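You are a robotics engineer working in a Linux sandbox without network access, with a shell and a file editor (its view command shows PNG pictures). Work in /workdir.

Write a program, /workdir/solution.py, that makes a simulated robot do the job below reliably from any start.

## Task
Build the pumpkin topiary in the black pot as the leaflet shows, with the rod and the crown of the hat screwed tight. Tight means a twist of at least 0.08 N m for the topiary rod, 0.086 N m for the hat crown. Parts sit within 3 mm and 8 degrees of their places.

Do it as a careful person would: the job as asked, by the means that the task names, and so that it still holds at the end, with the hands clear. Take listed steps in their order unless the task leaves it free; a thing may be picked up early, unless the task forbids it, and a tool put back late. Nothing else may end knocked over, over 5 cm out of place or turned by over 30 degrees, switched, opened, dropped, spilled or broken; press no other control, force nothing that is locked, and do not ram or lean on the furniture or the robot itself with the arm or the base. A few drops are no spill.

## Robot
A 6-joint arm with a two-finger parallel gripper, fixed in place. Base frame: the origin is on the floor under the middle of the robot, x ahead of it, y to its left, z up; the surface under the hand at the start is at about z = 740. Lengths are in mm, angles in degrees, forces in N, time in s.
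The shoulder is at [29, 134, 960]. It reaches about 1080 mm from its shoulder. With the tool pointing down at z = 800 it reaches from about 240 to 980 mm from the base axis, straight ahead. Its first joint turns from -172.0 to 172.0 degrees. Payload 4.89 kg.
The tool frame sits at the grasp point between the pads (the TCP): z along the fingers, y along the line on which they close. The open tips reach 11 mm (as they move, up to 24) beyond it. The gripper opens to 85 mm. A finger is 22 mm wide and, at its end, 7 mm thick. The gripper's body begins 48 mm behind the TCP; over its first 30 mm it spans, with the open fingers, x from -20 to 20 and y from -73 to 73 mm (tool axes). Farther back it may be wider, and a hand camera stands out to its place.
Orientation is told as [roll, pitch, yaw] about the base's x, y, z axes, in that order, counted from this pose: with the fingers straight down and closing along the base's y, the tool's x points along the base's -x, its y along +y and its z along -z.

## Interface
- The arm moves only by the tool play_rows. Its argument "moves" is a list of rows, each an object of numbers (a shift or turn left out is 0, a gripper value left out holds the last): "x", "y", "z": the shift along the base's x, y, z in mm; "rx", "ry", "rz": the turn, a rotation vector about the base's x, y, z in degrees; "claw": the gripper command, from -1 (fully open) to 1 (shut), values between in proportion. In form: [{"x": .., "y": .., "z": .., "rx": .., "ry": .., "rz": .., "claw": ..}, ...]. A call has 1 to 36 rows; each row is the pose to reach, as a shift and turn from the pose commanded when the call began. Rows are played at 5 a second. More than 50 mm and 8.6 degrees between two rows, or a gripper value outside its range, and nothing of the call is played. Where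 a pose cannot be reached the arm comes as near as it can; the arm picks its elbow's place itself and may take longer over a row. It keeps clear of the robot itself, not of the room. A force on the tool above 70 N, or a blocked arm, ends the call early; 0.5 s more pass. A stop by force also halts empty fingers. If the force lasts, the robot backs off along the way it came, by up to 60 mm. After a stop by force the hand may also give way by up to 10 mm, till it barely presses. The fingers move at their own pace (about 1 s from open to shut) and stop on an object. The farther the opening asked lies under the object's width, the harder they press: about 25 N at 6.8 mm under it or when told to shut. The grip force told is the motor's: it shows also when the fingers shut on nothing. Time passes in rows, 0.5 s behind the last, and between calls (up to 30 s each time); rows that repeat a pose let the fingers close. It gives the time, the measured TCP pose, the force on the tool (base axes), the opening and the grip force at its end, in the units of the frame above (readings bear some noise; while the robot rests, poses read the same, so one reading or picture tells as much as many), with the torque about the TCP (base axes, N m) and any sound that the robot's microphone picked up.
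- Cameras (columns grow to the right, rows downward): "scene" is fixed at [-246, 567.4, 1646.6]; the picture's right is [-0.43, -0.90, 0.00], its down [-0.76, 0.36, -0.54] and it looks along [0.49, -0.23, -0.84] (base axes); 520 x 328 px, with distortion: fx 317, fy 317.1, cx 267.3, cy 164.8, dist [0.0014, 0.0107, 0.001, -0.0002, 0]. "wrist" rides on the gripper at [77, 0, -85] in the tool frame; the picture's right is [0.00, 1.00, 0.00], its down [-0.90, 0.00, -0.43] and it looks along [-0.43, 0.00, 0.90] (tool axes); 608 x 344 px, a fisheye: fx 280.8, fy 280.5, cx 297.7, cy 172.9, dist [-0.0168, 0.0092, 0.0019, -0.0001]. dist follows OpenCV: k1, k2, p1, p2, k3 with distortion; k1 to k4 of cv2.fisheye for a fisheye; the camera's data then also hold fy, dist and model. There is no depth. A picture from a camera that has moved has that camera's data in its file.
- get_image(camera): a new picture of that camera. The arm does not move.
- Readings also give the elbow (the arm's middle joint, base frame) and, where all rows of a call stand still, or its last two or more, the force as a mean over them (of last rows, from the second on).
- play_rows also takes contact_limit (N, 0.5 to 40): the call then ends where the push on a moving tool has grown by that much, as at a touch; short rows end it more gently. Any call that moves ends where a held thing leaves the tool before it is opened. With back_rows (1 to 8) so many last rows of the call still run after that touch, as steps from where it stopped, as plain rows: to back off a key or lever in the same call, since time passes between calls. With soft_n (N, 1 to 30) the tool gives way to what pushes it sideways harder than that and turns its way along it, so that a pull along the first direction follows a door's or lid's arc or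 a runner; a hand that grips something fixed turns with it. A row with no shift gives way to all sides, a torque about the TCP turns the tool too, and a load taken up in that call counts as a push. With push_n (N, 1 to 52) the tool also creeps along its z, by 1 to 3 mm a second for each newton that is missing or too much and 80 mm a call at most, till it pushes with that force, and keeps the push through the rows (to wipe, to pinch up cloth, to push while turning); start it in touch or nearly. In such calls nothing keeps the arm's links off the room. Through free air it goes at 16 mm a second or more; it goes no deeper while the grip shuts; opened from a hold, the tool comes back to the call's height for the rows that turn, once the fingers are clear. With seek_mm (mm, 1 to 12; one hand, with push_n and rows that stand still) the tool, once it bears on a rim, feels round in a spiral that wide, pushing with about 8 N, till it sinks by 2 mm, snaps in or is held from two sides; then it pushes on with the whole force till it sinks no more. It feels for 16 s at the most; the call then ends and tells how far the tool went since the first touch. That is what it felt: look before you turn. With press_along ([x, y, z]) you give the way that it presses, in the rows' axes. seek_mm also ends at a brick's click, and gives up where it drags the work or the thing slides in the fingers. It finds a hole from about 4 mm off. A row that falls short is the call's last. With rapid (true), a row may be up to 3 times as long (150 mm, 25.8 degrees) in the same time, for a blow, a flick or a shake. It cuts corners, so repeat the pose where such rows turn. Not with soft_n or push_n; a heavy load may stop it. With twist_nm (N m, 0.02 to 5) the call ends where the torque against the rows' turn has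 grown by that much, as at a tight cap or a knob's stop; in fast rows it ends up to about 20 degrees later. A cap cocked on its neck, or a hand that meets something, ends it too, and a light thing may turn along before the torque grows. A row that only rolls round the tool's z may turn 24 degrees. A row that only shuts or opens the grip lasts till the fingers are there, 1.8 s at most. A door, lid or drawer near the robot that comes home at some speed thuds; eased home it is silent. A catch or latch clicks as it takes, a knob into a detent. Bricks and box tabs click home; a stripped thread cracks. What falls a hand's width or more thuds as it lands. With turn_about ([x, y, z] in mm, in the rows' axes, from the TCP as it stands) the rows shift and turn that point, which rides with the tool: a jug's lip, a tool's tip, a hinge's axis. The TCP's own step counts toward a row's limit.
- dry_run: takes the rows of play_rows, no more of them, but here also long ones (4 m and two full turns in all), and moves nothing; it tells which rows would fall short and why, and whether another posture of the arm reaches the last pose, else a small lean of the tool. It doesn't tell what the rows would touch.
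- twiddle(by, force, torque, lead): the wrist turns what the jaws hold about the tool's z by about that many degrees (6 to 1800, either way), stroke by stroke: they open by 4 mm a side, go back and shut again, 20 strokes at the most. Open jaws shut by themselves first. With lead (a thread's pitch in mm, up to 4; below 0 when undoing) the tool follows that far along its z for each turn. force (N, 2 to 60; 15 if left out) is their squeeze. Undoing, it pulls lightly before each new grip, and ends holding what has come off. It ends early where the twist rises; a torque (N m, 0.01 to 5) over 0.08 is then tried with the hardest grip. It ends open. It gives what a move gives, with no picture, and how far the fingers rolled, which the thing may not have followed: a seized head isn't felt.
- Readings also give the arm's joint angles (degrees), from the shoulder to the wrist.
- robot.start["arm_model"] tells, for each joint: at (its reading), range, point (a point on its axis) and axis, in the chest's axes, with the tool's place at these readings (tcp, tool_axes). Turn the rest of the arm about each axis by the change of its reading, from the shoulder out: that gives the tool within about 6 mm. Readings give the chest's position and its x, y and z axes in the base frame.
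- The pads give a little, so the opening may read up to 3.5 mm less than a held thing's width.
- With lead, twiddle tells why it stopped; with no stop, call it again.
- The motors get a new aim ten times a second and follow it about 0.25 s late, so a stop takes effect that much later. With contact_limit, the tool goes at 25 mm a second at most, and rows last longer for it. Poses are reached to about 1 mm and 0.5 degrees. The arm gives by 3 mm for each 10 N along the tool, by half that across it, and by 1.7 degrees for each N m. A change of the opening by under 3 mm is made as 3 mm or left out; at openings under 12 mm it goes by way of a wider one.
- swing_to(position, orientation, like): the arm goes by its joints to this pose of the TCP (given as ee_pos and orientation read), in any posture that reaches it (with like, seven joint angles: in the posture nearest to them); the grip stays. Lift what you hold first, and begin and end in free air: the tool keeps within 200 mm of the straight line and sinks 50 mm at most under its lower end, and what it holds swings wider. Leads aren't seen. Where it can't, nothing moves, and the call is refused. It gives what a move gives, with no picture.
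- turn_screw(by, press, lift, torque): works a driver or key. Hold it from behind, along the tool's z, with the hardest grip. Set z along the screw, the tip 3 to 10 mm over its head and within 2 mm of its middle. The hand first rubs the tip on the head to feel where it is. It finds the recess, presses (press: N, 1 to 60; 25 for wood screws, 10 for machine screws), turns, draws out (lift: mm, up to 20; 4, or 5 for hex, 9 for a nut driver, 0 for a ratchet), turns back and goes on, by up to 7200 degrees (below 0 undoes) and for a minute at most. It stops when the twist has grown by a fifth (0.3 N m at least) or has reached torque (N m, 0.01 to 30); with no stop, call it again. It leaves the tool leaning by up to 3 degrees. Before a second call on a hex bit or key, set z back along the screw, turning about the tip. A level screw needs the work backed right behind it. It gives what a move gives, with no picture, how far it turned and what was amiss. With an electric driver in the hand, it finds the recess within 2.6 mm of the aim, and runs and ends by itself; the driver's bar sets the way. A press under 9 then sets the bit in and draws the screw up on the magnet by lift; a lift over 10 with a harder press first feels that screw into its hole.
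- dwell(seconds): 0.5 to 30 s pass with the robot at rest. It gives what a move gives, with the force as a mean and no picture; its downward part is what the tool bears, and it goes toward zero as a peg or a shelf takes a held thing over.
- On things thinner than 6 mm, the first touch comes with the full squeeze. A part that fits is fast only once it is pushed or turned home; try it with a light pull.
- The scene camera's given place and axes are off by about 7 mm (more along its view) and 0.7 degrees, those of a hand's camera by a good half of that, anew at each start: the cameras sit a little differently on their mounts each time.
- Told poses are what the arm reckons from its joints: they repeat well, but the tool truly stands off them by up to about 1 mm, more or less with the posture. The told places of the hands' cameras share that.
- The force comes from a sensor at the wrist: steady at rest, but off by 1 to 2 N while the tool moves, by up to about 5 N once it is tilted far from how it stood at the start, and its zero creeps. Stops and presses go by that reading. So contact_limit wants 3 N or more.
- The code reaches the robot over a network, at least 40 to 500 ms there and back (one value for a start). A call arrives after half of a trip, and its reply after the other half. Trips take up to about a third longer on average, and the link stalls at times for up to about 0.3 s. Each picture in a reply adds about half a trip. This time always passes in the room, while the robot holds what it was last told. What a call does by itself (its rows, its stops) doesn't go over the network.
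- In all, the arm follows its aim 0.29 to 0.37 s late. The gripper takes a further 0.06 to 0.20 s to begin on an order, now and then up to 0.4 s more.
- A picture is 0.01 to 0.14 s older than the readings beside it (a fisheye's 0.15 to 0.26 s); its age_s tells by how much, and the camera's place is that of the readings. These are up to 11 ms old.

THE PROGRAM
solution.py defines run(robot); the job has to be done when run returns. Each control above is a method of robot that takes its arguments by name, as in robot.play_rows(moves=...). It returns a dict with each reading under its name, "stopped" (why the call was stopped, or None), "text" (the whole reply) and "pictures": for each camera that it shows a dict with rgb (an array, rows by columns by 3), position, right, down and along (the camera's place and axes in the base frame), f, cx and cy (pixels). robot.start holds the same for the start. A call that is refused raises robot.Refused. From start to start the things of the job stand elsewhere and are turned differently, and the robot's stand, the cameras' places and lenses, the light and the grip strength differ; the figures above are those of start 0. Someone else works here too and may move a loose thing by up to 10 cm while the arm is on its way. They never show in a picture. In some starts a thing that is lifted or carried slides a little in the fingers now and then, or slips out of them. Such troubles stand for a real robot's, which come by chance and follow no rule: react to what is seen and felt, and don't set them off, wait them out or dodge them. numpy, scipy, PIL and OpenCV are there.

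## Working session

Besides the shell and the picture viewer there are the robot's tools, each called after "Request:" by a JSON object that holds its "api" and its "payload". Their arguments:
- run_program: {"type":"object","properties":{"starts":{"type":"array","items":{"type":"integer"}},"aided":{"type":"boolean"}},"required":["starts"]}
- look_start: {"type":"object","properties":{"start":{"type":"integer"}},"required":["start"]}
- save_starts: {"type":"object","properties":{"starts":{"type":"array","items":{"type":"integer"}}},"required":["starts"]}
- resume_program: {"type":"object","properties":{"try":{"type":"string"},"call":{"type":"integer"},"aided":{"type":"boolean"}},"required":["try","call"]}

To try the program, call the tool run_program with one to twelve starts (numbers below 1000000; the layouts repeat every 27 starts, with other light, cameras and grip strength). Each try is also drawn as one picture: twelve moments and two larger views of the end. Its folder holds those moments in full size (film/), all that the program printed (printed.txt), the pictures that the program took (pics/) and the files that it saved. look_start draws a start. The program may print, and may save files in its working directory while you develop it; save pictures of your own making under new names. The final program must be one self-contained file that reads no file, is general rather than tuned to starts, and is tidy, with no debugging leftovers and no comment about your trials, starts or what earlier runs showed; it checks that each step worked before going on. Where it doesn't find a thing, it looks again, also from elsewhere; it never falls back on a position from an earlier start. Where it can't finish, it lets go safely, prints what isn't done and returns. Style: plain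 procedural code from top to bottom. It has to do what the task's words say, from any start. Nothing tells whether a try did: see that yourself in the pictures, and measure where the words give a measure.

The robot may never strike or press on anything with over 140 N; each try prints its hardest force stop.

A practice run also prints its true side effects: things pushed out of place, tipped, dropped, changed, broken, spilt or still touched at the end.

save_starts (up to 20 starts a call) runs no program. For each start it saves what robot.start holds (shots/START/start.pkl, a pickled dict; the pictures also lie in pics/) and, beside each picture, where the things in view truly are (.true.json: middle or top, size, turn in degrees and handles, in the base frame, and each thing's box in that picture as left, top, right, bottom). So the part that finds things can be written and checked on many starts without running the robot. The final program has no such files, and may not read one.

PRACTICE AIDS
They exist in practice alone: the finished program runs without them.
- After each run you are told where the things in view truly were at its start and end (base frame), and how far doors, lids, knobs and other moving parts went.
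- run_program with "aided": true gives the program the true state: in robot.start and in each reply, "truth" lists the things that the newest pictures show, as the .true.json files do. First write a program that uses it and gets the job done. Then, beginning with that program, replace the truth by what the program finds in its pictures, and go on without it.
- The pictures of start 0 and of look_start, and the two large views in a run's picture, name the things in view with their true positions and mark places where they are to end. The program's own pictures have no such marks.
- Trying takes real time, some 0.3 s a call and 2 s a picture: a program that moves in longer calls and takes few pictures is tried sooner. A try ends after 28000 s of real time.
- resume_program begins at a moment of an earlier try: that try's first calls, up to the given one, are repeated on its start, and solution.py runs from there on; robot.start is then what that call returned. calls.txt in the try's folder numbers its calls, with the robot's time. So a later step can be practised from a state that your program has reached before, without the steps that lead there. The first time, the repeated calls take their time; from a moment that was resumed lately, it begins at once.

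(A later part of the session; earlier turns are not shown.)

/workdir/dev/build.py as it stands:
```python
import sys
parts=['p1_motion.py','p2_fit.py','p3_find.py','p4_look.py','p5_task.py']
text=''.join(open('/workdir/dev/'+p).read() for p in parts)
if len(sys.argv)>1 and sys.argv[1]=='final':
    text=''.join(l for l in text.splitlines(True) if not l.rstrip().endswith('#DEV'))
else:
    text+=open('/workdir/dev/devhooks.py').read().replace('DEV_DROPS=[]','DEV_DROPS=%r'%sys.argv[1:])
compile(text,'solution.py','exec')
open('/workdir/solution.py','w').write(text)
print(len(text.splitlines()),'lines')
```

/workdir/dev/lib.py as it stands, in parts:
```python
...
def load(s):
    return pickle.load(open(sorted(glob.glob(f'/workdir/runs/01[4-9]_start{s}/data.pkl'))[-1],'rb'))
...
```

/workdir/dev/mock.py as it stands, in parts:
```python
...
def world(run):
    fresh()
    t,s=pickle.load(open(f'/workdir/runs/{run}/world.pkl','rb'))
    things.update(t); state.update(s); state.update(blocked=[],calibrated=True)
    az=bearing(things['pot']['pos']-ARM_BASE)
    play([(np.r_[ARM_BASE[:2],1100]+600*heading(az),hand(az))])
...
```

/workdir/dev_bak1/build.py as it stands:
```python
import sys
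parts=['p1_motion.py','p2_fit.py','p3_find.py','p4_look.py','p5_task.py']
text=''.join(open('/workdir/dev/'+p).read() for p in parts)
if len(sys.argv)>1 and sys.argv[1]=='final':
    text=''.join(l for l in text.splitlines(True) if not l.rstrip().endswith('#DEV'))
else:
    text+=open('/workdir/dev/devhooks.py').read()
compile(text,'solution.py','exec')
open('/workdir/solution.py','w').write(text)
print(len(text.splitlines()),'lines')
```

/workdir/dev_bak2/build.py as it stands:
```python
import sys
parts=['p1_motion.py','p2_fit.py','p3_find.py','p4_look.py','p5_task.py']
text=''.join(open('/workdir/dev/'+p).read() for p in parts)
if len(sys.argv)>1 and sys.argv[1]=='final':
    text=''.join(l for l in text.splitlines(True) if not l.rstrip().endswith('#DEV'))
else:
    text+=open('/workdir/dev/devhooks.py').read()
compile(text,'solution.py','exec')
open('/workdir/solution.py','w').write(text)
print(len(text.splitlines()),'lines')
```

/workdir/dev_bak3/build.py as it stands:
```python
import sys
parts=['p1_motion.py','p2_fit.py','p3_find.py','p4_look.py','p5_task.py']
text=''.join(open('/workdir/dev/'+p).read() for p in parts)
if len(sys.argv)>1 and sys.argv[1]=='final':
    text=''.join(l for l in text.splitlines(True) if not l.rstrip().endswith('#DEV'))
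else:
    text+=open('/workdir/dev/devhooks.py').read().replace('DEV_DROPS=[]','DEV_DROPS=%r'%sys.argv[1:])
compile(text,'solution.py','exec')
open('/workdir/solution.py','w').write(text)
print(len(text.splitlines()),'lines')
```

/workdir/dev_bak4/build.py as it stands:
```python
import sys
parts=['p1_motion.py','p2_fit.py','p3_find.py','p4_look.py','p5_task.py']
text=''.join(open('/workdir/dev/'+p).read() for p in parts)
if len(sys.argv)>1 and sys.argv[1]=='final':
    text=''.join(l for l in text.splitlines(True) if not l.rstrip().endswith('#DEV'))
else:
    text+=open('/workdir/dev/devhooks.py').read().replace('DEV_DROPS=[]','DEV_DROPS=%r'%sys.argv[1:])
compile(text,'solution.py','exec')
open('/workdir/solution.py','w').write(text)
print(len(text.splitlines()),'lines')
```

```bash
cd /workdir; awk '$1<760' runs/042_start1000/log.txt | grep -v -E "^ *[0-9]+ #[0-9]+ (small|brim|crown|bead|medium|collar|board|large|absent|leaflet) " | cut -c1-150; grep -h nudged runs/042*/log.txt
```

```text
   5 #1 find_pot 0.63 0.82 [282.2 388.9 780.0]
  45 #11 find_pot 0.83 0.55 [278.1 391.4 780.0]
  45 #11 calibrate 0.84 [-0.8 -2.3 -0.2] 0.9985 [276.5 387.7 780.0] 
  45 #11 pick (0.72 0.67 0.07) ( )
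  45 #11 rod (0.78 0.33 0.13) ()
 103 #18 find_pot 0.69 0.27 [278.5 386.5 780.0]
 103 #18 calibrate 0.66 [-2.1 -1.3 -1.4] 0.9967 [277.9 389.3 780.0] 
 103 #18 find_pot 0.70 0.66 [277.9 389.3 780.0]
 103 #18 calibrate 0.72 [-2.2 -1.8 -0.8] 0.9957 [277.9 389.3 779.5] 
 103 #18 calibrate 0.72 [-2.2 -1.2 -1.4] 0.9963 [277.9 389.3 780.0] 
 103 #18 pick (0.74 0.63) ( )
 103 #18 rod (0.82 0.25 0.09) ()
 144 #22 locate first pick 4 (0.76) (103.51 [0.2 0.4 1.0] )
 151 #23 hover 0.74 1.00 [0.0 0.9 -0.8] lean -104 slant 1 [-24.3 0.0 21.2] 21.00
 160 #23 grip 6.80 43.40 [0.0 -0.3 -0.0] (0.00 0.20 0.10)
 210 #27 locate first pick 4 (0.74) (103.18 [-0.8 -0.9 0.4] )
 222 #28 hover 0.72 1.00 [-0.1 -0.5 0.3] lean -64 slant 39 [0.3 0.0 20.0] 36.60
 231 #28 grip 22.40 43.60 [0.4 0.1 -0.1] (1.00 2.90 -1.40)
 245 #29 in hand pick 0.61 0.63 [1.6 0.4 -1.3] 0.2 lean -64 w22.4 
 249 #29 touch [0.0 0.0 0.0] [0.1 -0.6 1.4] (-0.50 -3.70 1.00)
 254 #29 touch [-0.5 2.2 1.4] [-0.8 1.8 1.1] (-1.30 -3.90 0.70)
 260 #29 touch [3.0 1.2 1.4] [3.2 1.2 1.6] (0.10 -8.70 14.10)
 265 #29 touch [-3.2 -1.2 1.6] [-3.0 -1.2 1.2] (-0.60 -3.20 0.20)
 270 #29 touch [1.5 -3.8 1.6] [1.3 -4.6 1.2] (-0.60 -6.10 17.00)
 275 #29 touch [1.0 5.0 1.6] [1.2 5.2 1.1] (-0.70 -4.60 0.30)
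 280 #29 touch [-4.2 3.0 1.6] [-3.7 3.2 1.8] (-0.60 -3.80 4.30)
 286 #29 touch [4.2 -2.2 1.8] [4.2 -2.0 2.1] (-0.90 -3.80 0.90)
 291 #29 touch [-2.5 -4.8 2.1] [-2.7 -5.0 1.9] (-1.30 -4.20 1.80)
 296 #29 touch [-6.5 -0.5 2.1] [-6.8 -0.8 1.3] (-0.50 -3.00 0.50)
 301 #29 touch [5.5 4.2 2.1] [5.7 3.5 1.2] (-1.20 -5.50 5.60)
 306 #29 touch [-2.2 7.2 2.1] [-2.4 6.8 1.2] (-1.30 -6.70 4.90)
 312 #29 touch [9.0 -0.5 2.1] [9.6 -0.7 0.5] (-0.50 -2.20 -0.70)
 318 #29 touch [0.8 -9.0 2.1] [0.9 -9.1 1.1] (-1.50 -8.10 6.70)
 323 #29 touch [5.5 -6.0 2.1] [5.6 -6.2 0.5] (-0.40 -4.40 -1.50)
 329 #29 touch [-9.0 3.5 2.1] [-9.5 3.3 1.0] (-1.20 -7.40 15.30)
 331 #29 trouble the first pick does not find its way in
 388 #32 topiary 0.15 3 [-0.7 1.8 -0.0] 
 388 #32 find_pot 0.88 0.86 [264.0 446.6 780.0]
 404 #35 topiary 0.85 3 [-0.3 0.4 0.0] 
 404 #35 seated pick 0.13 0.00 [-0.9 -0.7 1.7] 1.39 
 450 #45 find_pot 0.91 0.82 [263.8 447.0 780.0]
 450 #45 pick (0.76 0.56) ( )
 450 #45 rod (0.83 0.38 0.15) ()
 484 #49 locate first pick 4 (0.74) (103.17 [-0.0 0.5 0.2] )
 489 #50 hover 0.72 1.00 [-0.2 -0.2 1.1] lean -64 slant 39 [0.3 0.0 20.0] 36.60
 498 #50 grip 22.40 43.90 [-0.1 -0.5 0.5] (0.50 2.80 -1.30)
 511 #51 in hand pick 0.58 0.63 [1.0 0.3 -1.0] -0.8 lean -64 w22.4 
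 516 #51 in at [-0.3 -0.2 -9.8]
 518 #51 slid to 1.2 (-0.60 -3.00 1.60)
 544 #54 topiary 0.71 3 [0.0 -0.2 0.0] 
 544 #54 seated pick 0.75 1.00 [-0.2 0.1 1.0] 0.30 
 544 #54 DONE first pick
 564 #58 locate second pick 4 (0.69) (102.96 [2.1 -0.9 1.2] )
 579 #59 hover 0.64 1.00 [0.3 -0.1 -0.1] lean None slant 0 [4.0 0.0 8.9] 67.58
 588 #59 grip 58.40 42.70 [0.0 0.2 0.5] (-0.20 0.30 0.30)
 630 #63 locate second pick 4 (0.74) (103.18 [-0.1 -1.9 0.2] )
 635 #64 hover 0.74 1.00 [-0.0 0.0 1.3] lean -64 slant 39 [0.3 0.0 20.0] 36.60
 644 #64 grip 22.40 43.80 [0.2 -0.1 0.5] (0.60 2.90 -1.00)
 657 #65 in hand pick 0.63 0.65 [1.6 0.3 -0.7] -0.0 lean -64 w22.4 
 657 #65 over pot 0.58 [-0.1 -0.3 0.0] 54
 662 #65 in at [-0.5 0.7 -9.1]
 664 #65 slid to 1.7 (-0.80 -2.10 1.10)
 691 #68 topiary 0.64 3 [-0.0 0.2 0.0] 
 691 #68 seated pick 0.75 1.00 [-0.2 -0.5 0.9] 0.90 
 691 #68 DONE second pick
 713 #72 locate rod 4 (0.71) (0.08 [-0.0 0.1 1.1] )
 722 #73 hover 0.60 1.00 [-0.2 -0.4 -0.3] lean 0 slant 0 [0.0 0.0 55.1] 28.00
 731 #73 grip 13.60 43.60 [0.2 0.1 -0.1] (-0.20 0.30 -0.10)
 750 #74 in hand rod 0.78 0.79 [-1.1 0.4 1.2] 0.4 lean 0 w13.6 
 750 #74 over pot 0.67 [-0.6 0.0 0.0] 124
 755 #74 thread touch True 40 [-0.2 0.2 -1.5]
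 968 #74 nudged -139.40 0.12 idle -0.01
1946 #146 nudged -130.00 0.06 idle -0.02
1948 #146 nudged -125.40 0.10 idle -0.02
 718 #67 nudged -135.10 0.16 idle 0.03
1587 #139 nudged -129.30 0.12 idle 0.01
1588 #139 nudged -124.80 0.14 idle 0.01
```

Request:
{"api": "run_program", "payload": {"starts": [1002,1003,1004,1005,1006,1007,1008,1009,1010,1011]}}

```text
start 1002: the program ran to its end; ended at 1604 s after 801 calls; force stops 0; side effects: none; picture: runs/043_start1002/film.png
truly, at the start (base frame, mm): topiary pot middle [494.0, 149.0, 780.0], turned -61.0 degrees; leaf collar middle [580.0, 354.0, 757.0], turned -14.0 degrees; large bored pumpkin middle [548.0, 534.0, 763.0], turned 87.0 degrees; spacer bead middle [447.0, 476.0, 761.0], turned 146.0 degrees; medium bored pumpkin middle [371.0, 315.0, 772.0], turned 143.0 degrees; spacer bead middle [562.0, 275.0, 749.0], turned 79.0 degrees; small bored pumpkin middle [504.0, -100.0, 783.0], turned -93.0 degrees; hat brim middle [494.0, 371.0, 757.0], turned -154.0 degrees; candy corn pick middle [541.0, -333.0, 752.0], turned 154.0 degrees; candy corn pick middle [418.0, -195.0, 776.0], turned -93.0 degrees; topiary rod middle [578.0, -200.0, 841.0], turned -93.0 degrees; hat crown middle [419.0, -95.0, 795.0], turned -93.0 degrees; topiary parts board middle [490.0, 390.0, 746.0], turned -90.0 degrees
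truly, at the end (base frame, mm): topiary pot middle [495.0, 149.0, 780.0], turned -63.0 degrees; leaf collar middle [495.0, 149.0, 825.0], turned -9.0 degrees; large bored pumpkin middle [495.0, 150.0, 853.0], turned 20.0 degrees; spacer bead middle [496.0, 149.0, 943.0], turned 83.0 degrees; medium bored pumpkin middle [495.0, 149.0, 914.0], turned 81.0 degrees; spacer bead middle [496.0, 149.0, 885.0], turned -12.0 degrees; small bored pumpkin middle [496.0, 149.0, 969.0], turned -61.0 degrees; hat brim middle [496.0, 149.0, 990.0], turned 136.0 degrees; candy corn pick middle [475.0, 191.0, 830.0], turned 171.0 degrees; candy corn pick middle [516.0, 107.0, 830.0], turned -53.0 degrees; hat crown middle [495.0, 149.0, 1024.0], turned 134.0 degrees; topiary parts board middle [490.0, 390.0, 746.0], turned -90.0 degrees; topiary leaflet middle [806.0, 141.0, 873.0], turned -79.0 degrees
The topiary is built.

start 1003: the program ran to its end; ended at 1506 s after 841 calls; force stops 0; side effects: none; picture: runs/043_start1003/film.png
truly, at the start (base frame, mm): topiary pot middle [399.0, 502.0, 780.0], turned -141.0 degrees; leaf collar middle [336.0, 770.0, 753.0], turned -56.0 degrees; large bored pumpkin middle [256.0, 717.0, 775.0], turned 124.0 degrees; spacer bead middle [118.0, 698.0, 761.0], turned -98.0 degrees; medium bored pumpkin middle [195.0, 513.0, 763.0], turned -66.0 degrees; spacer bead middle [81.0, 627.0, 754.0], turned -122.0 degrees; small bored pumpkin middle [571.0, 340.0, 783.0], turned -45.0 degrees; hat brim middle [247.0, 848.0, 755.0], turned -108.0 degrees; candy corn pick middle [750.0, 284.0, 751.0], turned -74.0 degrees; candy corn pick middle [503.0, 133.0, 751.0], turned -68.0 degrees; topiary rod middle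 [695.0, 328.0, 841.0], turned -45.0 degrees; hat crown middle [510.0, 280.0, 795.0], turned -45.0 degrees; topiary parts board middle [212.0, 694.0, 746.0], turned -45.0 degrees; topiary fittings board middle [602.0, 307.0, 753.0], turned -45.0 degrees
truly, at the end (base frame, mm): topiary pot middle [400.0, 503.0, 780.0], turned -142.0 degrees; leaf collar middle [401.0, 503.0, 825.0], turned 102.0 degrees; large bored pumpkin middle [400.0, 503.0, 853.0], turned 90.0 degrees; spacer bead middle [401.0, 503.0, 885.0], turned 8.0 degrees; medium bored pumpkin middle [401.0, 503.0, 914.0], turned -101.0 degrees; spacer bead middle [400.0, 502.0, 943.0], turned -150.0 degrees; small bored pumpkin middle [400.0, 502.0, 969.0], turned -21.0 degrees; hat brim middle [400.0, 503.0, 990.0], turned 95.0 degrees; candy corn pick middle [437.0, 531.0, 830.0], turned -99.0 degrees; candy corn pick middle [363.0, 474.0, 830.0], turned -55.0 degrees; hat crown middle [400.0, 502.0, 1024.0], turned -157.0 degrees; topiary parts board middle [212.0, 694.0, 746.0], turned -45.0 degrees; topiary leaflet middle [667.0, 708.0, 873.0], turned -53.0 degrees
The topiary is built.

start 1004: the program ran to its end; ended at 1816 s after 924 calls; force stops 0; side effects: none; picture: runs/043_start1004/film.png
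truly, at the start (base frame, mm): topiary pot middle [389.0, 370.0, 780.0], turned 52.0 degrees; leaf collar middle [274.0, 627.0, 757.0], turned -88.0 degrees; large bored pumpkin middle [87.0, 694.0, 763.0], turned 135.0 degrees; spacer bead middle [-8.0, 578.0, 749.0], turned -123.0 degrees; medium bored pumpkin middle [150.0, 396.0, 760.0], turned -158.0 degrees; spacer bead middle [248.0, 509.0, 761.0], turned 144.0 degrees; small bored pumpkin middle [491.0, 203.0, 783.0], turned -45.0 degrees; hat brim middle [136.0, 610.0, 757.0], turned 67.0 degrees; candy corn pick middle [604.0, 86.0, 751.0], turned -47.0 degrees; candy corn pick middle [550.0, -5.0, 751.0], turned -13.0 degrees; topiary rod middle [615.0, 192.0, 841.0], turned -45.0 degrees; hat crown middle [431.0, 143.0, 795.0], turned -45.0 degrees; topiary fittings board middle [523.0, 170.0, 753.0], turned -45.0 degrees
truly, at the end (base frame, mm): topiary pot middle [391.0, 371.0, 780.0], turned 48.0 degrees; leaf collar middle [391.0, 371.0, 825.0], turned -121.0 degrees; large bored pumpkin middle [391.0, 371.0, 853.0], turned 91.0 degrees; spacer bead middle [391.0, 371.0, 943.0], turned 58.0 degrees; medium bored pumpkin middle [392.0, 371.0, 914.0], turned 150.0 degrees; spacer bead middle [391.0, 371.0, 885.0], turned 120.0 degrees; small bored pumpkin middle [391.0, 371.0, 969.0], turned -21.0 degrees; hat brim middle [391.0, 371.0, 990.0], turned 28.0 degrees; candy corn pick middle [360.0, 336.0, 830.0], turned -138.0 degrees; candy corn pick middle [422.0, 406.0, 830.0], turned 42.0 degrees; hat crown middle [391.0, 371.0, 1024.0], turned -167.0 degrees; topiary leaflet middle [533.0, 607.0, 873.0], turned -45.0 degrees; topiary parts board middle [190.0, 575.0, 746.0], turned -51.0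 degrees; topiary fittings board middle [523.0, 170.0, 753.0], turned -45.0 degrees
While putting on the leaf collar: the fingers met something beside the leaf collar
The topiary is built.

start 1005: the program ran to its end; ended at 1485 s after 811 calls; force stops 0; side effects: none; picture: runs/043_start1005/film.png
truly, at the start (base frame, mm): topiary pot middle [528.0, 466.0, 780.0], turned 118.0 degrees; leaf collar middle [444.0, 649.0, 756.0], turned 50.0 degrees; large bored pumpkin middle [264.0, 633.0, 775.0], turned 20.0 degrees; spacer bead middle [194.0, 660.0, 749.0], turned 127.0 degrees; medium bored pumpkin middle [245.0, 442.0, 766.0], turned -79.0 degrees; spacer bead middle [380.0, 482.0, 754.0], turned -133.0 degrees; small bored pumpkin middle [674.0, 225.0, 783.0], turned -34.0 degrees; hat brim middle [149.0, 594.0, 751.0], turned -67.0 degrees; candy corn pick middle [830.0, 152.0, 751.0], turned -5.0 degrees; candy corn pick middle [712.0, 103.0, 776.0], turned -34.0 degrees; topiary rod middle [798.0, 238.0, 841.0], turned -34.0 degrees; hat crown middle [626.0, 155.0, 795.0], turned -34.0 degrees; topiary parts board middle [318.0, 587.0, 746.0], turned -45.0 degrees
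truly, at the end (base frame, mm): topiary pot middle [528.0, 466.0, 780.0], turned 118.0 degrees; leaf collar middle [528.0, 465.0, 825.0], turned -47.0 degrees; large bored pumpkin middle [527.0, 466.0, 853.0], turned -7.0 degrees; spacer bead middle [527.0, 466.0, 943.0], turned 86.0 degrees; medium bored pumpkin middle [528.0, 466.0, 914.0], turned -116.0 degrees; spacer bead middle [527.0, 466.0, 885.0], turned -97.0 degrees; small bored pumpkin middle [528.0, 466.0, 969.0], turned -10.0 degrees; hat brim middle [528.0, 466.0, 990.0], turned -107.0 degrees; candy corn pick middle [549.0, 424.0, 830.0], turned -90.0 degrees; candy corn pick middle [506.0, 507.0, 830.0], turned 8.0 degrees; hat crown middle [527.0, 466.0, 1024.0], turned -159.0 degrees; topiary leaflet middle [765.0, 605.0, 873.0], turned -35.0 degrees; topiary parts board middle [318.0, 587.0, 746.0], turned -45.0 degrees
The topiary is built.

start 1006: the program ran to its end; ended at 1637 s after 942 calls; force stops 0; side effects: none; picture: runs/043_start1006/film.png
truly, at the start (base frame, mm): topiary pot middle [343.0, 390.0, 780.0], turned -157.0 degrees; leaf collar middle [303.0, 668.0, 752.0], turned -1.0 degrees; large bored pumpkin middle [74.0, 735.0, 763.0], turned -81.0 degrees; spacer bead middle [18.0, 631.0, 761.0], turned 158.0 degrees; medium bored pumpkin middle [129.0, 486.0, 772.0], turned 129.0 degrees; spacer bead middle [190.0, 534.0, 761.0], turned -60.0 degrees; small bored pumpkin middle [486.0, 272.0, 783.0], turned -42.0 degrees; hat brim middle [35.0, 549.0, 757.0], turned -139.0 degrees; candy corn pick middle [617.0, 143.0, 751.0], turned 95.0 degrees; candy corn pick middle [349.0, 138.0, 752.0], turned -18.0 degrees; topiary rod middle [610.0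, 268.0, 841.0], turned -42.0 degrees; hat crown middle [430.0, 208.0, 795.0], turned -42.0 degrees; topiary fittings board middle [520.0, 241.0, 753.0], turned -42.0 degrees
truly, at the end (base frame, mm): topiary pot middle [344.0, 391.0, 780.0], turned -158.0 degrees; leaf collar middle [343.0, 391.0, 825.0], turned 158.0 degrees; large bored pumpkin middle [344.0, 391.0, 853.0], turned -123.0 degrees; spacer bead middle [343.0, 391.0, 885.0], turned 96.0 degrees; medium bored pumpkin middle [344.0, 391.0, 914.0], turned 97.0 degrees; spacer bead middle [344.0, 391.0, 943.0], turned 21.0 degrees; small bored pumpkin middle [344.0, 391.0, 969.0], turned -25.0 degrees; hat brim middle [344.0, 391.0, 990.0], turned -167.0 degrees; candy corn pick middle [387.0, 409.0, 830.0], turned -139.0 degrees; candy corn pick middle [300.0, 373.0, 830.0], turned -18.0 degrees; hat crown middle [343.0, 391.0, 1024.0], turned -151.0 degrees; topiary leaflet middle [540.0, 689.0, 873.0], turned -39.0 degrees; topiary parts board middle [141.0, 623.0, 746.0], turned -45.0 degrees; topiary fittings board middle [520.0, 241.0, 753.0], turned -42.0 degrees
While putting on the second pick: the second pick is nowhere to be seen
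The topiary is built.

start 1007: the program ran to its end; ended at 1468 s after 811 calls; force stops 0; side effects: none; picture: runs/043_start1007/film.png
truly, at the start (base frame, mm): topiary pot middle [363.0, 326.0, 780.0], turned 93.0 degrees; leaf collar middle [288.0, 754.0, 745.0], turned 110.0 degrees; large bored pumpkin middle [-31.0, 451.0, 763.0], turned 82.0 degrees; spacer bead middle [57.0, 590.0, 761.0], turned -34.0 degrees; medium bored pumpkin middle [81.0, 409.0, 766.0], turned 99.0 degrees; spacer bead middle [173.0, 491.0, 761.0], turned -93.0 degrees; small bored pumpkin middle [501.0, 221.0, 783.0], turned -47.0 degrees; hat brim middle [241.0, 612.0, 757.0], turned -56.0 degrees; candy corn pick middle [648.0, 60.0, 751.0], turned -131.0 degrees; candy corn pick middle [511.0, 93.0, 776.0], turned -47.0 degrees; topiary rod middle [625.0, 206.0, 841.0], turned -47.0 degrees; hat crown middle [439.0, 163.0, 795.0], turned -47.0 degrees; topiary fittings board middle [532.0, 187.0, 753.0], turned -47.0 degrees
truly, at the end (base frame, mm): topiary pot middle [363.0, 324.0, 780.0], turned 91.0 degrees; leaf collar middle [363.0, 324.0, 825.0], turned 54.0 degrees; large bored pumpkin middle [363.0, 325.0, 853.0], turned -93.0 degrees; spacer bead middle [364.0, 324.0, 943.0], turned -178.0 degrees; medium bored pumpkin middle [364.0, 325.0, 914.0], turned -174.0 degrees; small bored pumpkin middle [364.0, 325.0, 969.0], turned -37.0 degrees; hat brim middle [363.0, 325.0, 990.0], turned -91.0 degrees; candy corn pick middle [364.0, 277.0, 830.0], turned 121.0 degrees; candy corn pick middle [363.0, 371.0, 830.0], turned -9.0 degrees; hat crown middle [364.0, 325.0, 1024.0], turned -174.0 degrees; topiary leaflet middle [560.0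, 582.0, 873.0], turned -46.0 degrees; topiary fittings board middle [532.0, 187.0, 753.0], turned -47.0 degrees; topiary parts board middle [166.0, 571.0, 746.0], turned -44.0 degrees
The topiary is built.

start 1008: the program ran to its end; ended at 1669 s after 929 calls; force stops 0; side effects: none; picture: runs/043_start1008/film.png
truly, at the start (base frame, mm): topiary pot middle [512.0, 354.0, 780.0], turned -156.0 degrees; leaf collar middle [400.0, 627.0, 757.0], turned 160.0 degrees; large bored pumpkin middle [171.0, 613.0, 763.0], turned -5.0 degrees; spacer bead middle [307.0, 601.0, 761.0], turned -130.0 degrees; medium bored pumpkin middle [305.0, 477.0, 772.0], turned 112.0 degrees; spacer bead middle [399.0, 536.0, 761.0], turned -34.0 degrees; small bored pumpkin middle [633.0, 203.0, 783.0], turned -45.0 degrees; hat brim middle [279.0, 676.0, 757.0], turned -1.0 degrees; candy corn pick middle [768.0, 107.0, 751.0], turned -46.0 degrees; candy corn pick middle [566.0, 293.0, 751.0], turned 52.0 degrees; topiary rod middle [757.0, 192.0, 841.0], turned -45.0 degrees; hat crown middle [573.0, 143.0, 795.0], turned -45.0 degrees; topiary fittings board middle [665.0, 170.0, 753.0], turned -45.0 degrees
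truly, at the end (base frame, mm): topiary pot middle [511.0, 353.0, 780.0], turned -157.0 degrees; leaf collar middle [511.0, 354.0, 825.0], turned -119.0 degrees; large bored pumpkin middle [511.0, 354.0, 853.0], turned -148.0 degrees; spacer bead middle [511.0, 353.0, 943.0], turned 157.0 degrees; medium bored pumpkin middle [511.0, 353.0, 914.0], turned 16.0 degrees; spacer bead middle [511.0, 353.0, 885.0], turned -77.0 degrees; small bored pumpkin middle [511.0, 353.0, 969.0], turned -29.0 degrees; hat brim middle [511.0, 353.0, 990.0], turned -35.0 degrees; candy corn pick middle [468.0, 335.0, 830.0], turned -40.0 degrees; candy corn pick middle [554.0, 372.0, 830.0], turned 66.0 degrees; hat crown middle [511.0, 353.0, 1024.0], turned 175.0 degrees; topiary leaflet middle [711.0, 597.0, 873.0], turned -47.0 degrees; topiary fittings board middle [665.0, 170.0, 753.0], turned -45.0 degrees; topiary parts board middle [300.0, 563.0, 746.0], turned -37.0 degrees
While putting on the first bead: the fingers missed the first bead
The topiary is built.

start 1009: the program ran to its end; ended at 1562 s after 809 calls; force stops 0; side effects: none; picture: runs/043_start1009/film.png
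truly, at the start (base frame, mm): topiary pot middle [428.0, 599.0, 780.0], turned -138.0 degrees; leaf collar middle [349.0, 966.0, 745.0], turned -39.0 degrees; large bored pumpkin middle [108.0, 751.0, 775.0], turned -116.0 degrees; spacer bead middle [71.0, 827.0, 749.0], turned -45.0 degrees; medium bored pumpkin middle [155.0, 626.0, 766.0], turned -86.0 degrees; spacer bead middle [311.0, 756.0, 761.0], turned -69.0 degrees; small bored pumpkin middle [562.0, 415.0, 783.0], turned -45.0 degrees; hat brim middle [150.0, 895.0, 744.0], turned -152.0 degrees; candy corn pick middle [633.0, 344.0, 776.0], turned -45.0 degrees; candy corn pick middle [693.0, 220.0, 751.0], turned 13.0 degrees; topiary rod middle [686.0, 404.0, 841.0], turned -45.0 degrees; hat crown middle [502.0, 355.0, 795.0], turned -45.0 degrees; topiary parts board middle [222.0, 782.0, 746.0], turned -45.0 degrees
truly, at the end (base frame, mm): topiary pot middle [427.0, 599.0, 780.0], turned -138.0 degrees; leaf collar middle [427.0, 599.0, 825.0], turned -21.0 degrees; large bored pumpkin middle [427.0, 599.0, 853.0], turned -121.0 degrees; spacer bead middle [427.0, 599.0, 943.0], turned -113.0 degrees; medium bored pumpkin middle [427.0, 599.0, 914.0], turned 79.0 degrees; spacer bead middle [427.0, 599.0, 885.0], turned -100.0 degrees; small bored pumpkin middle [427.0, 599.0, 969.0], turned -30.0 degrees; hat brim middle [427.0, 599.0, 990.0], turned 171.0 degrees; candy corn pick middle [392.0, 568.0, 830.0], turned -19.0 degrees; candy corn pick middle [462.0, 630.0, 830.0], turned -32.0 degrees; hat crown middle [427.0, 599.0, 1024.0], turned -152.0 degrees; topiary leaflet middle [634.0, 817.0, 873.0], turned -45.0 degrees; topiary parts board middle [222.0, 782.0, 746.0], turned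 -45.0 degrees
The topiary is built.

start 1010: the program ran to its end; ended at 1575 s after 870 calls; force stops 0; side effects: none; picture: runs/043_start1010/film.png
truly, at the start (base frame, mm): topiary pot middle [517.0, 309.0, 780.0], turned -68.0 degrees; leaf collar middle [461.0, 579.0, 754.0], turned -14.0 degrees; large bored pumpkin middle [309.0, 609.0, 775.0], turned 53.0 degrees; spacer bead middle [225.0, 668.0, 749.0], turned -139.0 degrees; medium bored pumpkin middle [358.0, 526.0, 772.0], turned 113.0 degrees; spacer bead middle [305.0, 421.0, 754.0], turned -150.0 degrees; small bored pumpkin middle [671.0, 240.0, 783.0], turned -43.0 degrees; hat brim middle [334.0, 741.0, 757.0], turned 26.0 degrees; candy corn pick middle [848.0, 195.0, 751.0], turned 142.0 degrees; candy corn pick middle [690.0, 113.0, 776.0], turned -43.0 degrees; topiary rod middle [795.0, 234.0, 841.0], turned -43.0 degrees; hat crown middle [614.0, 177.0, 795.0], turned -43.0 degrees; topiary parts board middle [318.0, 587.0, 746.0], turned -45.0 degrees
truly, at the end (base frame, mm): topiary pot middle [518.0, 309.0, 780.0], turned -68.0 degrees; leaf collar middle [518.0, 308.0, 825.0], turned -27.0 degrees; large bored pumpkin middle [518.0, 309.0, 853.0], turned -9.0 degrees; spacer bead middle [518.0, 308.0, 943.0], turned 106.0 degrees; medium bored pumpkin middle [518.0, 308.0, 914.0], turned 54.0 degrees; small bored pumpkin middle [518.0, 308.0, 969.0], turned -34.0 degrees; hat brim middle [518.0, 308.0, 990.0], turned -16.0 degrees; candy corn pick middle [501.0, 352.0, 830.0], turned 11.0 degrees; candy corn pick middle [536.0, 265.0, 830.0], turned -26.0 degrees; hat crown middle [518.0, 308.0, 1024.0], turned 145.0 degrees; topiary fittings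 board middle [704.0, 208.0, 753.0], turned -43.0 degrees; topiary leaflet middle [773.0, 601.0, 873.0], turned -45.0 degrees
The topiary is built.

start 1011: the program ran to its end; ended at 1772 s after 963 calls; force stops 0; side effects: none; picture: runs/043_start1011/film.png
truly, at the start (base frame, mm): topiary pot middle [318.0, 543.0, 780.0], turned -102.0 degrees; leaf collar middle [245.0, 709.0, 757.0], turned -44.0 degrees; large bored pumpkin middle [2.0, 613.0, 775.0], turned 143.0 degrees; spacer bead middle [70.0, 805.0, 749.0], turned -122.0 degrees; medium bored pumpkin middle [50.0, 492.0, 766.0], turned -48.0 degrees; spacer bead middle [164.0, 624.0, 761.0], turned -39.0 degrees; small bored pumpkin middle [456.0, 309.0, 783.0], turned -45.0 degrees; hat brim middle [13.0, 746.0, 744.0], turned -64.0 degrees; candy corn pick middle [693.0, 228.0, 752.0], turned 59.0 degrees; candy corn pick middle [396.0, 479.0, 752.0], turned -64.0 degrees; topiary rod middle [580.0, 298.0, 841.0], turned -45.0 degrees; hat crown middle [396.0, 249.0, 795.0], turned -45.0 degrees; topiary fittings board middle [488.0, 276.0, 753.0], turned -45.0 degrees; topiary leaflet middle [527.0, 687.0, 873.0], turned -48.0 degrees
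truly, at the end (base frame, mm): topiary pot middle [317.0, 543.0, 780.0], turned -103.0 degrees; leaf collar middle [316.0, 543.0, 825.0], turned -158.0 degrees; large bored pumpkin middle [316.0, 542.0, 853.0], turned 31.0 degrees; spacer bead middle [317.0, 543.0, 943.0], turned 103.0 degrees; medium bored pumpkin middle [317.0, 542.0, 914.0], turned 97.0 degrees; spacer bead middle [317.0, 543.0, 885.0], turned -59.0 degrees; small bored pumpkin middle [317.0, 543.0, 969.0], turned -21.0 degrees; hat brim middle [317.0, 543.0, 990.0], turned -97.0 degrees; candy corn pick middle [327.0, 588.0, 830.0], turned 80.0 degrees; candy corn pick middle [306.0, 497.0, 830.0], turned -54.0 degrees; hat crown middle [317.0, 542.0, 1024.0], turned -163.0 degrees; topiary leaflet middle [527.0, 687.0, 873.0], turned -48.0 degrees; topiary parts board middle [125.0, 655.0, 746.0], turned -39.0 degrees
The topiary is built.
```

View /workdir/runs/043_start1011/film.png

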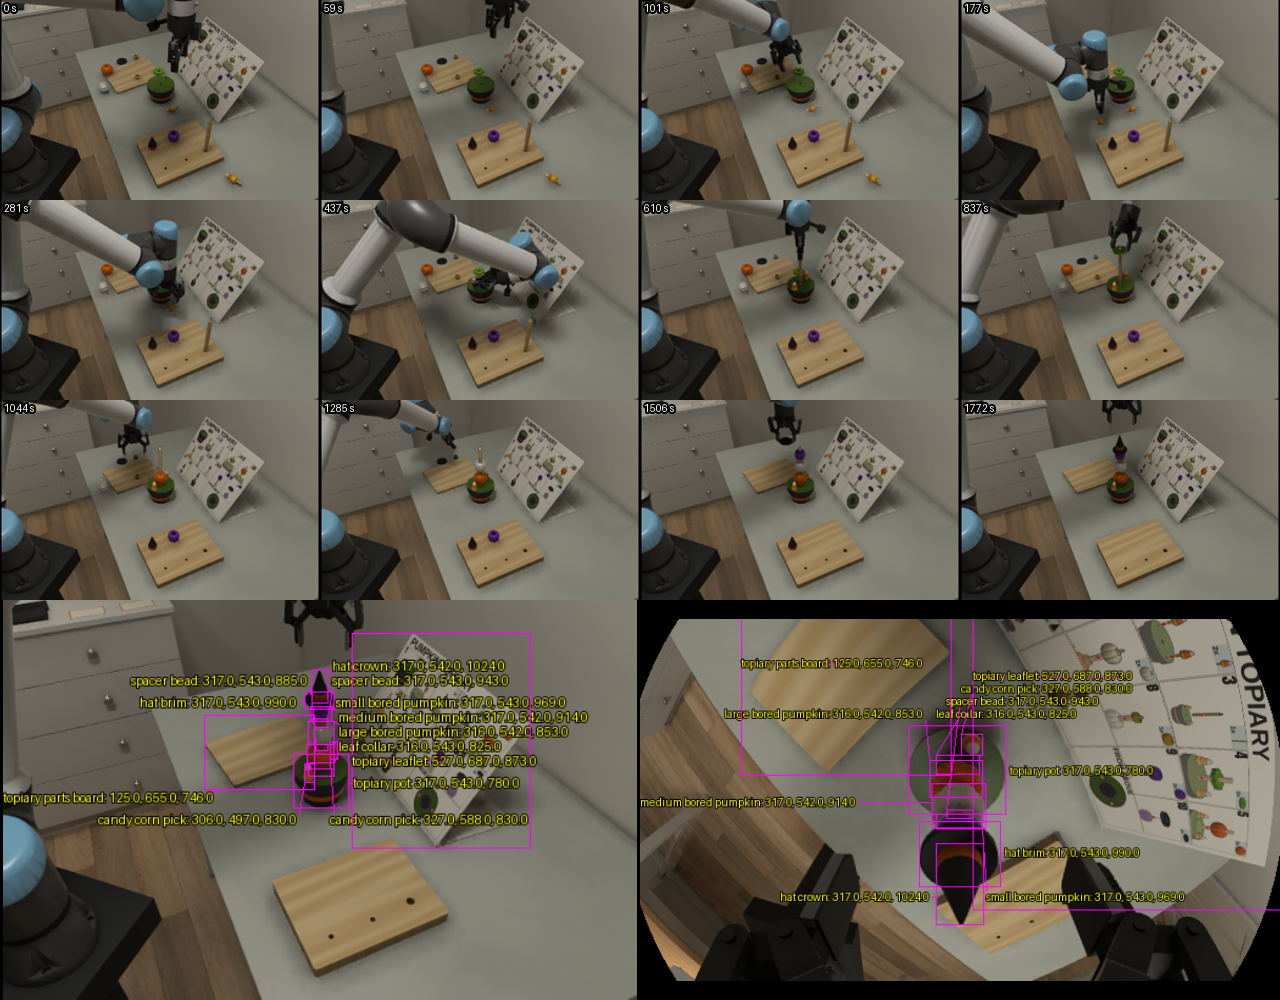

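```bash
cd /workdir; ls runs/043_start1011 runs/043_start1011/film; grep -h nudged runs/043*/log.txt | awk '{printf "%.2f ", $5-$7}'; echo; grep -B3 -A1 trouble runs/043*/log.txt | cut -c1-170
```

```text
runs/043_start1011:
calls.txt
film
film.png
log.txt
pics
printed.txt
solution.py
world.pkl

runs/043_start1011/film:
00_0s.png
01_59s.png
02_101s.png
03_177s.png
04_281s.png
05_437s.png
06_610s.png
07_837s.png
08_1044s.png
09_1285s.png
10_1506s.png
11_1772s.png
0.11 0.13 0.13 0.16 0.10 0.14 0.15 0.13 0.16 0.13 0.16 0.10 0.13 0.15 0.14 0.14 0.11 0.15 0.14 0.11 0.13 0.14 0.14 0.14 0.10 0.11 0.12 
runs/043_start1004/log.txt- 751 #59 locate leaf collar 4 (0.56 0.55) (0.94 [-0.3 0.8 -0.4] )
runs/043_start1004/log.txt- 781 #60 hover 0.56 1.00 [0.1 0.1 0.7] lean -40 slant 40 [8.0 0.0 17.1] 70.00
runs/043_start1004/log.txt- 788 #60 met at [-2.8 0.6 -2.1] (-0.20 0.60 -0.50)
runs/043_start1004/log.txt: 788 #60 trouble the fingers met something beside the leaf collar
runs/043_start1004/log.txt- 847 #70 find_pot 0.69 0.74 [391.2 370.3 780.0]
--
runs/043_start1006/log.txt- 181 #27 absent pick 0.09 0.00
runs/043_start1006/log.txt- 181 #27 seated pick 0.72 1.00 [0.1 -0.1 0.8] 0.21 
runs/043_start1006/log.txt- 181 #27 DONE first pick
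runs/043_start1006/log.txt: 181 #27 trouble the second pick is nowhere to be seen
runs/043_start1006/log.txt- 226 #37 find_pot 0.82 0.70 [343.4 390.3 780.0]
--
runs/043_start1008/log.txt- 908 #77 locate first bead 4 (0.77) (1.36 [-0.7 0.5 0.5] )
runs/043_start1008/log.txt- 933 #78 hover 0.76 1.00 [-0.4 0.0 -0.1] lean 32 slant 32 [-6.0 0.0 19.6] 41.00
runs/043_start1008/log.txt- 942 #78 grip 0.00 18.60 [-0.3 -0.2 0.4] (1.10 -0.40 0.00)
runs/043_start1008/log.txt: 942 #78 trouble the fingers missed the first bead
runs/043_start1008/log.txt- 991 #88 find_pot 0.42 0.67 [510.9 353.7 780.0]
```

```bash
cd /workdir; ls runs/043_start1002/pics | head -6; python3 - <<'E'
import json,glob,cv2,numpy as np,pickle
out=[]
for run in ['043_start1002','043_start1005','043_start1008','043_start1011']:
    t,s=pickle.load(open(f'runs/{run}/world.pkl','rb')); x,y,yaw=s['leaflet']; c,sn=np.cos(np.radians(yaw)),np.sin(np.radians(yaw))
    u,v=np.meshgrid(np.linspace(-210,210,640),np.linspace(1,0,450))
    ly=-97+141*v; P=np.dstack([x+c*u-sn*ly,y+sn*u+c*ly,740+265*v])
    best=np.zeros(u.shape); img=np.zeros(u.shape+(3,),np.uint8); n=np.array([sn*0.883,-c*0.883,0.469])
    for f in sorted(glob.glob(f'runs/{run}/pics/*wrist.json')):
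        d=json.load(open(f)); A=np.column_stack([d['right'],d['down'],d['along']]); D=P-d['position']; q=D@A
        r=np.hypot(q[...,0],q[...,1]); a=np.arctan2(r,q[...,2]); k=d['dist']; sc=a*(1+k[0]*a*a+k[1]*a**4)/r
        U=d['cx']+d['f']*sc*q[...,0]; V=d['cy']+d['f']*sc*q[...,1]; dist=np.linalg.norm(D,axis=2)
        w=np.maximum(-(D@n)/dist,0)/dist**2*((V>2)&(V<200+np.maximum(abs(U-300)-130,0)*0.7)&(np.hypot(U-298,V-173)<290))
        if (w>0).mean()<0.45: continue
        w=(w>0)*w[w>0].mean()
        im=cv2.remap(cv2.imread(f[:-4]+'png'),U.astype(np.float32),V.astype(np.float32),cv2.INTER_CUBIC)
        img[w>best]=im[w>best]; best=np.maximum(best,w)
    out.append(img)
cv2.imwrite('dev/m1.png',np.vstack([np.hstack(out[:2]),np.hstack(out[2:])]))
E
```

```text
000_scene.json
000_scene.png
000_wrist.json
000_wrist.png
004_wrist.json
004_wrist.png
```

View /workdir/dev/m1.png

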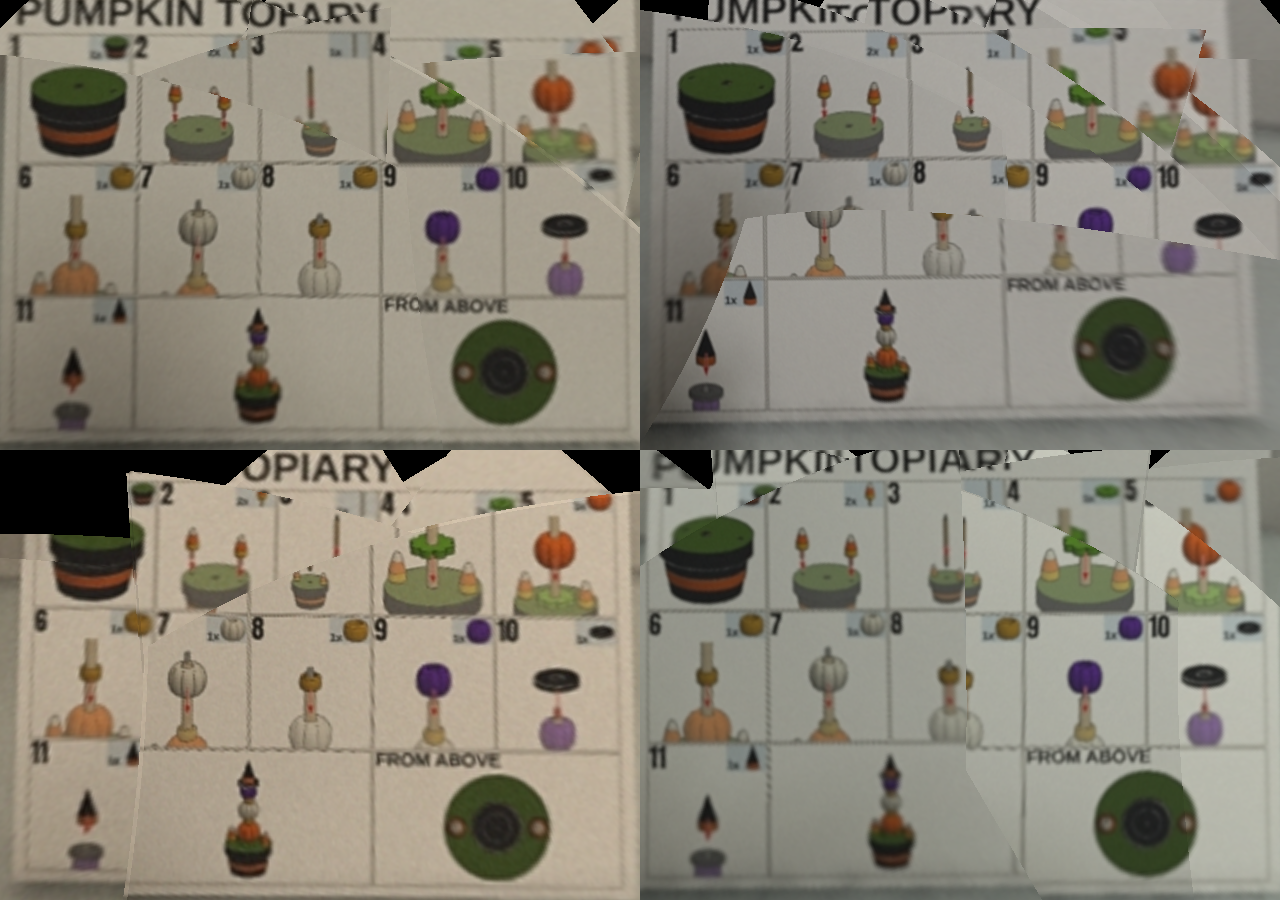

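```bash
cd /workdir; cp -r dev dev_bak5; python3 dev/build.py rod 'medium pumpkin' 'hat crown'
```

```text
1834 lines
```

Request:
{"api": "run_program", "payload": {"starts": [0,2,5,20], "aided": true}}

```text
start 0: the program ran to its end; ended at 2092 s after 1182 calls; force stops 0; side effects: none; picture: runs/044_start0/film.png
truly, at the start (base frame, mm): topiary pot middle [356.0, 412.0, 780.0], turned -150.0 degrees; leaf collar middle [244.0, 654.0, 753.0], turned -70.0 degrees; large bored pumpkin middle [13.0, 546.0, 775.0], turned -150.0 degrees; spacer bead middle [19.0, 633.0, 749.0], turned -40.0 degrees; medium bored pumpkin middle [177.0, 520.0, 772.0], turned 122.0 degrees; spacer bead middle [191.0, 407.0, 749.0], turned -22.0 degrees; small bored pumpkin middle [493.0, 200.0, 783.0], turned -45.0 degrees; hat brim middle [156.0, 718.0, 754.0], turned -144.0 degrees; candy corn pick middle [582.0, 65.0, 751.0], turned -66.0 degrees; candy corn pick middle [358.0, 49.0, 751.0], turned -29.0 degrees; topiary rod middle [617.0, 190.0, 841.0], turned -45.0 degrees; hat crown middle [433.0, 139.0, 795.0], turned -45.0 degrees; topiary fittings board middle [525.0, 167.0, 753.0], turned -45.0 degrees
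truly, at the end (base frame, mm): topiary pot middle [356.0, 413.0, 780.0], turned -151.0 degrees; leaf collar middle [356.0, 413.0, 825.0], turned 63.0 degrees; large bored pumpkin middle [355.0, 413.0, 853.0], turned 33.0 degrees; medium bored pumpkin middle [356.0, 412.0, 914.0], turned 90.0 degrees; spacer bead middle [355.0, 413.0, 943.0], turned -17.0 degrees; small bored pumpkin middle [356.0, 413.0, 969.0], turned -11.0 degrees; hat brim middle [356.0, 413.0, 990.0], turned 177.0 degrees; candy corn pick middle [396.0, 436.0, 830.0], turned -115.0 degrees; candy corn pick middle [315.0, 390.0, 830.0], turned -55.0 degrees; hat crown middle [356.0, 413.0, 1024.0], turned 9.0 degrees; topiary leaflet middle [536.0, 617.0, 873.0], turned -48.0 degrees; topiary parts board middle [141.0, 552.0, 746.0], turned -45.0 degrees
While putting on the rod: test drop
While putting on the medium pumpkin: test drop
1518 #133 SLID -30.37 [-0.5 0.0 -0.9] [-0.5 -0.0 -0.9]
1698 #151 SLID -0.02 [-0.0 0.0 -1.0] [-0.0 0.0 -1.0]
While putting on the hat crown: test drop
The topiary is built.

start 2: the program ran to its end; ended at 1928 s after 1115 calls; force stops 0; side effects: none; picture: runs/044_start2/film.png
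truly, at the start (base frame, mm): topiary pot middle [426.0, 427.0, 780.0], turned -165.0 degrees; leaf collar middle [381.0, 653.0, 753.0], turned 146.0 degrees; large bored pumpkin middle [204.0, 628.0, 775.0], turned 143.0 degrees; spacer bead middle [175.0, 706.0, 761.0], turned 152.0 degrees; medium bored pumpkin middle [91.0, 495.0, 766.0], turned 124.0 degrees; spacer bead middle [330.0, 576.0, 754.0], turned -139.0 degrees; small bored pumpkin middle [576.0, 285.0, 783.0], turned -46.0 degrees; hat brim middle [203.0, 805.0, 744.0], turned 73.0 degrees; candy corn pick middle [738.0, 220.0, 751.0], turned 147.0 degrees; candy corn pick middle [529.0, 332.0, 751.0], turned 125.0 degrees; topiary rod middle [700.0, 272.0, 841.0], turned -46.0 degrees; hat crown middle [515.0, 226.0, 795.0], turned -46.0 degrees; topiary parts board middle [212.0, 623.0, 746.0], turned -45.0 degrees; topiary leaflet middle [650.0, 660.0, 873.0], turned -51.0 degrees
truly, at the end (base frame, mm): topiary pot middle [427.0, 428.0, 780.0], turned -166.0 degrees; leaf collar middle [427.0, 428.0, 825.0], turned -50.0 degrees; large bored pumpkin middle [427.0, 428.0, 853.0], turned -68.0 degrees; spacer bead middle [427.0, 428.0, 885.0], turned -7.0 degrees; medium bored pumpkin middle [427.0, 428.0, 914.0], turned -19.0 degrees; spacer bead middle [427.0, 428.0, 943.0], turned 10.0 degrees; small bored pumpkin middle [427.0, 428.0, 969.0], turned -30.0 degrees; hat brim middle [427.0, 428.0, 990.0], turned 35.0 degrees; candy corn pick middle [381.0, 416.0, 830.0], turned 19.0 degrees; candy corn pick middle [472.0, 440.0, 830.0], turned -128.0 degrees; hat crown middle [427.0, 428.0, 1024.0], turned -56.0 degrees; topiary leaflet middle [650.0, 660.0, 873.0], turned -51.0 degrees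; topiary parts board middle [212.0, 623.0, 746.0], turned -45.0 degrees; topiary fittings board middle [608.0, 252.0, 753.0], turned -46.0 degrees
While putting on the first pick: the fingers missed the first pick
While putting on the rod: test drop
While putting on the medium pumpkin: test drop
While putting on the hat crown: test drop
The topiary is built.

start 5: the program ran to its end; ended at 2347 s after 1153 calls; force stops 0; side effects: none; picture: runs/044_start5/film.png
truly, at the start (base frame, mm): topiary pot middle [389.0, 370.0, 780.0], turned 52.0 degrees; leaf collar middle [274.0, 627.0, 757.0], turned -88.0 degrees; large bored pumpkin middle [87.0, 694.0, 763.0], turned 135.0 degrees; spacer bead middle [-8.0, 578.0, 749.0], turned -123.0 degrees; medium bored pumpkin middle [150.0, 396.0, 760.0], turned -158.0 degrees; spacer bead middle [248.0, 509.0, 761.0], turned 144.0 degrees; small bored pumpkin middle [491.0, 203.0, 783.0], turned -45.0 degrees; hat brim middle [136.0, 610.0, 757.0], turned 67.0 degrees; candy corn pick middle [604.0, 86.0, 751.0], turned -47.0 degrees; candy corn pick middle [550.0, -5.0, 751.0], turned -13.0 degrees; topiary rod middle [615.0, 192.0, 841.0], turned -45.0 degrees; hat crown middle [431.0, 143.0, 795.0], turned -45.0 degrees; topiary fittings board middle [523.0, 170.0, 753.0], turned -45.0 degrees
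truly, at the end (base frame, mm): topiary pot middle [389.0, 371.0, 780.0], turned 50.0 degrees; leaf collar middle [388.0, 371.0, 825.0], turned -119.0 degrees; large bored pumpkin middle [388.0, 371.0, 853.0], turned 67.0 degrees; spacer bead middle [389.0, 372.0, 943.0], turned -175.0 degrees; medium bored pumpkin middle [389.0, 372.0, 914.0], turned -103.0 degrees; spacer bead middle [389.0, 371.0, 885.0], turned 120.0 degrees; small bored pumpkin middle [389.0, 372.0, 969.0], turned -21.0 degrees; hat brim middle [388.0, 371.0, 990.0], turned 27.0 degrees; candy corn pick middle [359.0, 335.0, 830.0], turned -115.0 degrees; candy corn pick middle [419.0, 408.0, 830.0], turned 43.0 degrees; hat crown middle [389.0, 371.0, 1024.0], turned -139.0 degrees; topiary leaflet middle [533.0, 607.0, 873.0], turned -45.0 degrees; topiary parts board middle [190.0, 575.0, 746.0], turned -51.0 degrees; topiary fittings board middle [523.0, 170.0, 753.0], turned -45.0 degrees
While putting on the rod: test drop
While putting on the medium pumpkin: test drop
While putting on the hat crown: test drop
The topiary is built.

start 20: the program ran to its end; ended at 1814 s after 1038 calls; force stops 0; side effects: none; picture: runs/044_start20/film.png
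truly, at the start (base frame, mm): topiary pot middle [431.0, 395.0, 780.0], turned -48.0 degrees; leaf collar middle [357.0, 634.0, 745.0], turned 150.0 degrees; large bored pumpkin middle [40.0, 646.0, 763.0], turned -82.0 degrees; spacer bead middle [168.0, 600.0, 761.0], turned -133.0 degrees; medium bored pumpkin middle [184.0, 481.0, 772.0], turned 120.0 degrees; spacer bead middle [105.0, 417.0, 749.0], turned 142.0 degrees; small bored pumpkin middle [527.0, 238.0, 783.0], turned -45.0 degrees; hat brim middle [168.0, 774.0, 744.0], turned 53.0 degrees; candy corn pick middle [677.0, 160.0, 751.0], turned -68.0 degrees; candy corn pick middle [541.0, 111.0, 776.0], turned -45.0 degrees; topiary rod middle [651.0, 228.0, 841.0], turned -45.0 degrees; hat crown middle [467.0, 178.0, 795.0], turned -45.0 degrees; topiary fittings board middle [559.0, 206.0, 753.0], turned -45.0 degrees
truly, at the end (base frame, mm): topiary pot middle [431.0, 394.0, 780.0], turned -49.0 degrees; leaf collar middle [432.0, 393.0, 825.0], turned 129.0 degrees; large bored pumpkin middle [431.0, 393.0, 853.0], turned -110.0 degrees; spacer bead middle [432.0, 393.0, 885.0], turned 62.0 degrees; medium bored pumpkin middle [432.0, 393.0, 914.0], turned 165.0 degrees; spacer bead middle [432.0, 393.0, 943.0], turned 103.0 degrees; small bored pumpkin middle [432.0, 394.0, 969.0], turned -29.0 degrees; hat brim middle [432.0, 394.0, 990.0], turned 15.0 degrees; candy corn pick middle [462.0, 358.0, 830.0], turned -113.0 degrees; candy corn pick middle [401.0, 429.0, 830.0], turned -6.0 degrees; hat crown middle [432.0, 394.0, 1024.0], turned -110.0 degrees; topiary leaflet middle [599.0, 629.0, 873.0], turned -41.0 degrees; topiary fittings board middle [559.0, 206.0, 753.0], turned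 -45.0 degrees
While putting on the rod: test drop
While putting on the medium pumpkin: test drop
While putting on the hat crown: test drop
The topiary is built.
```

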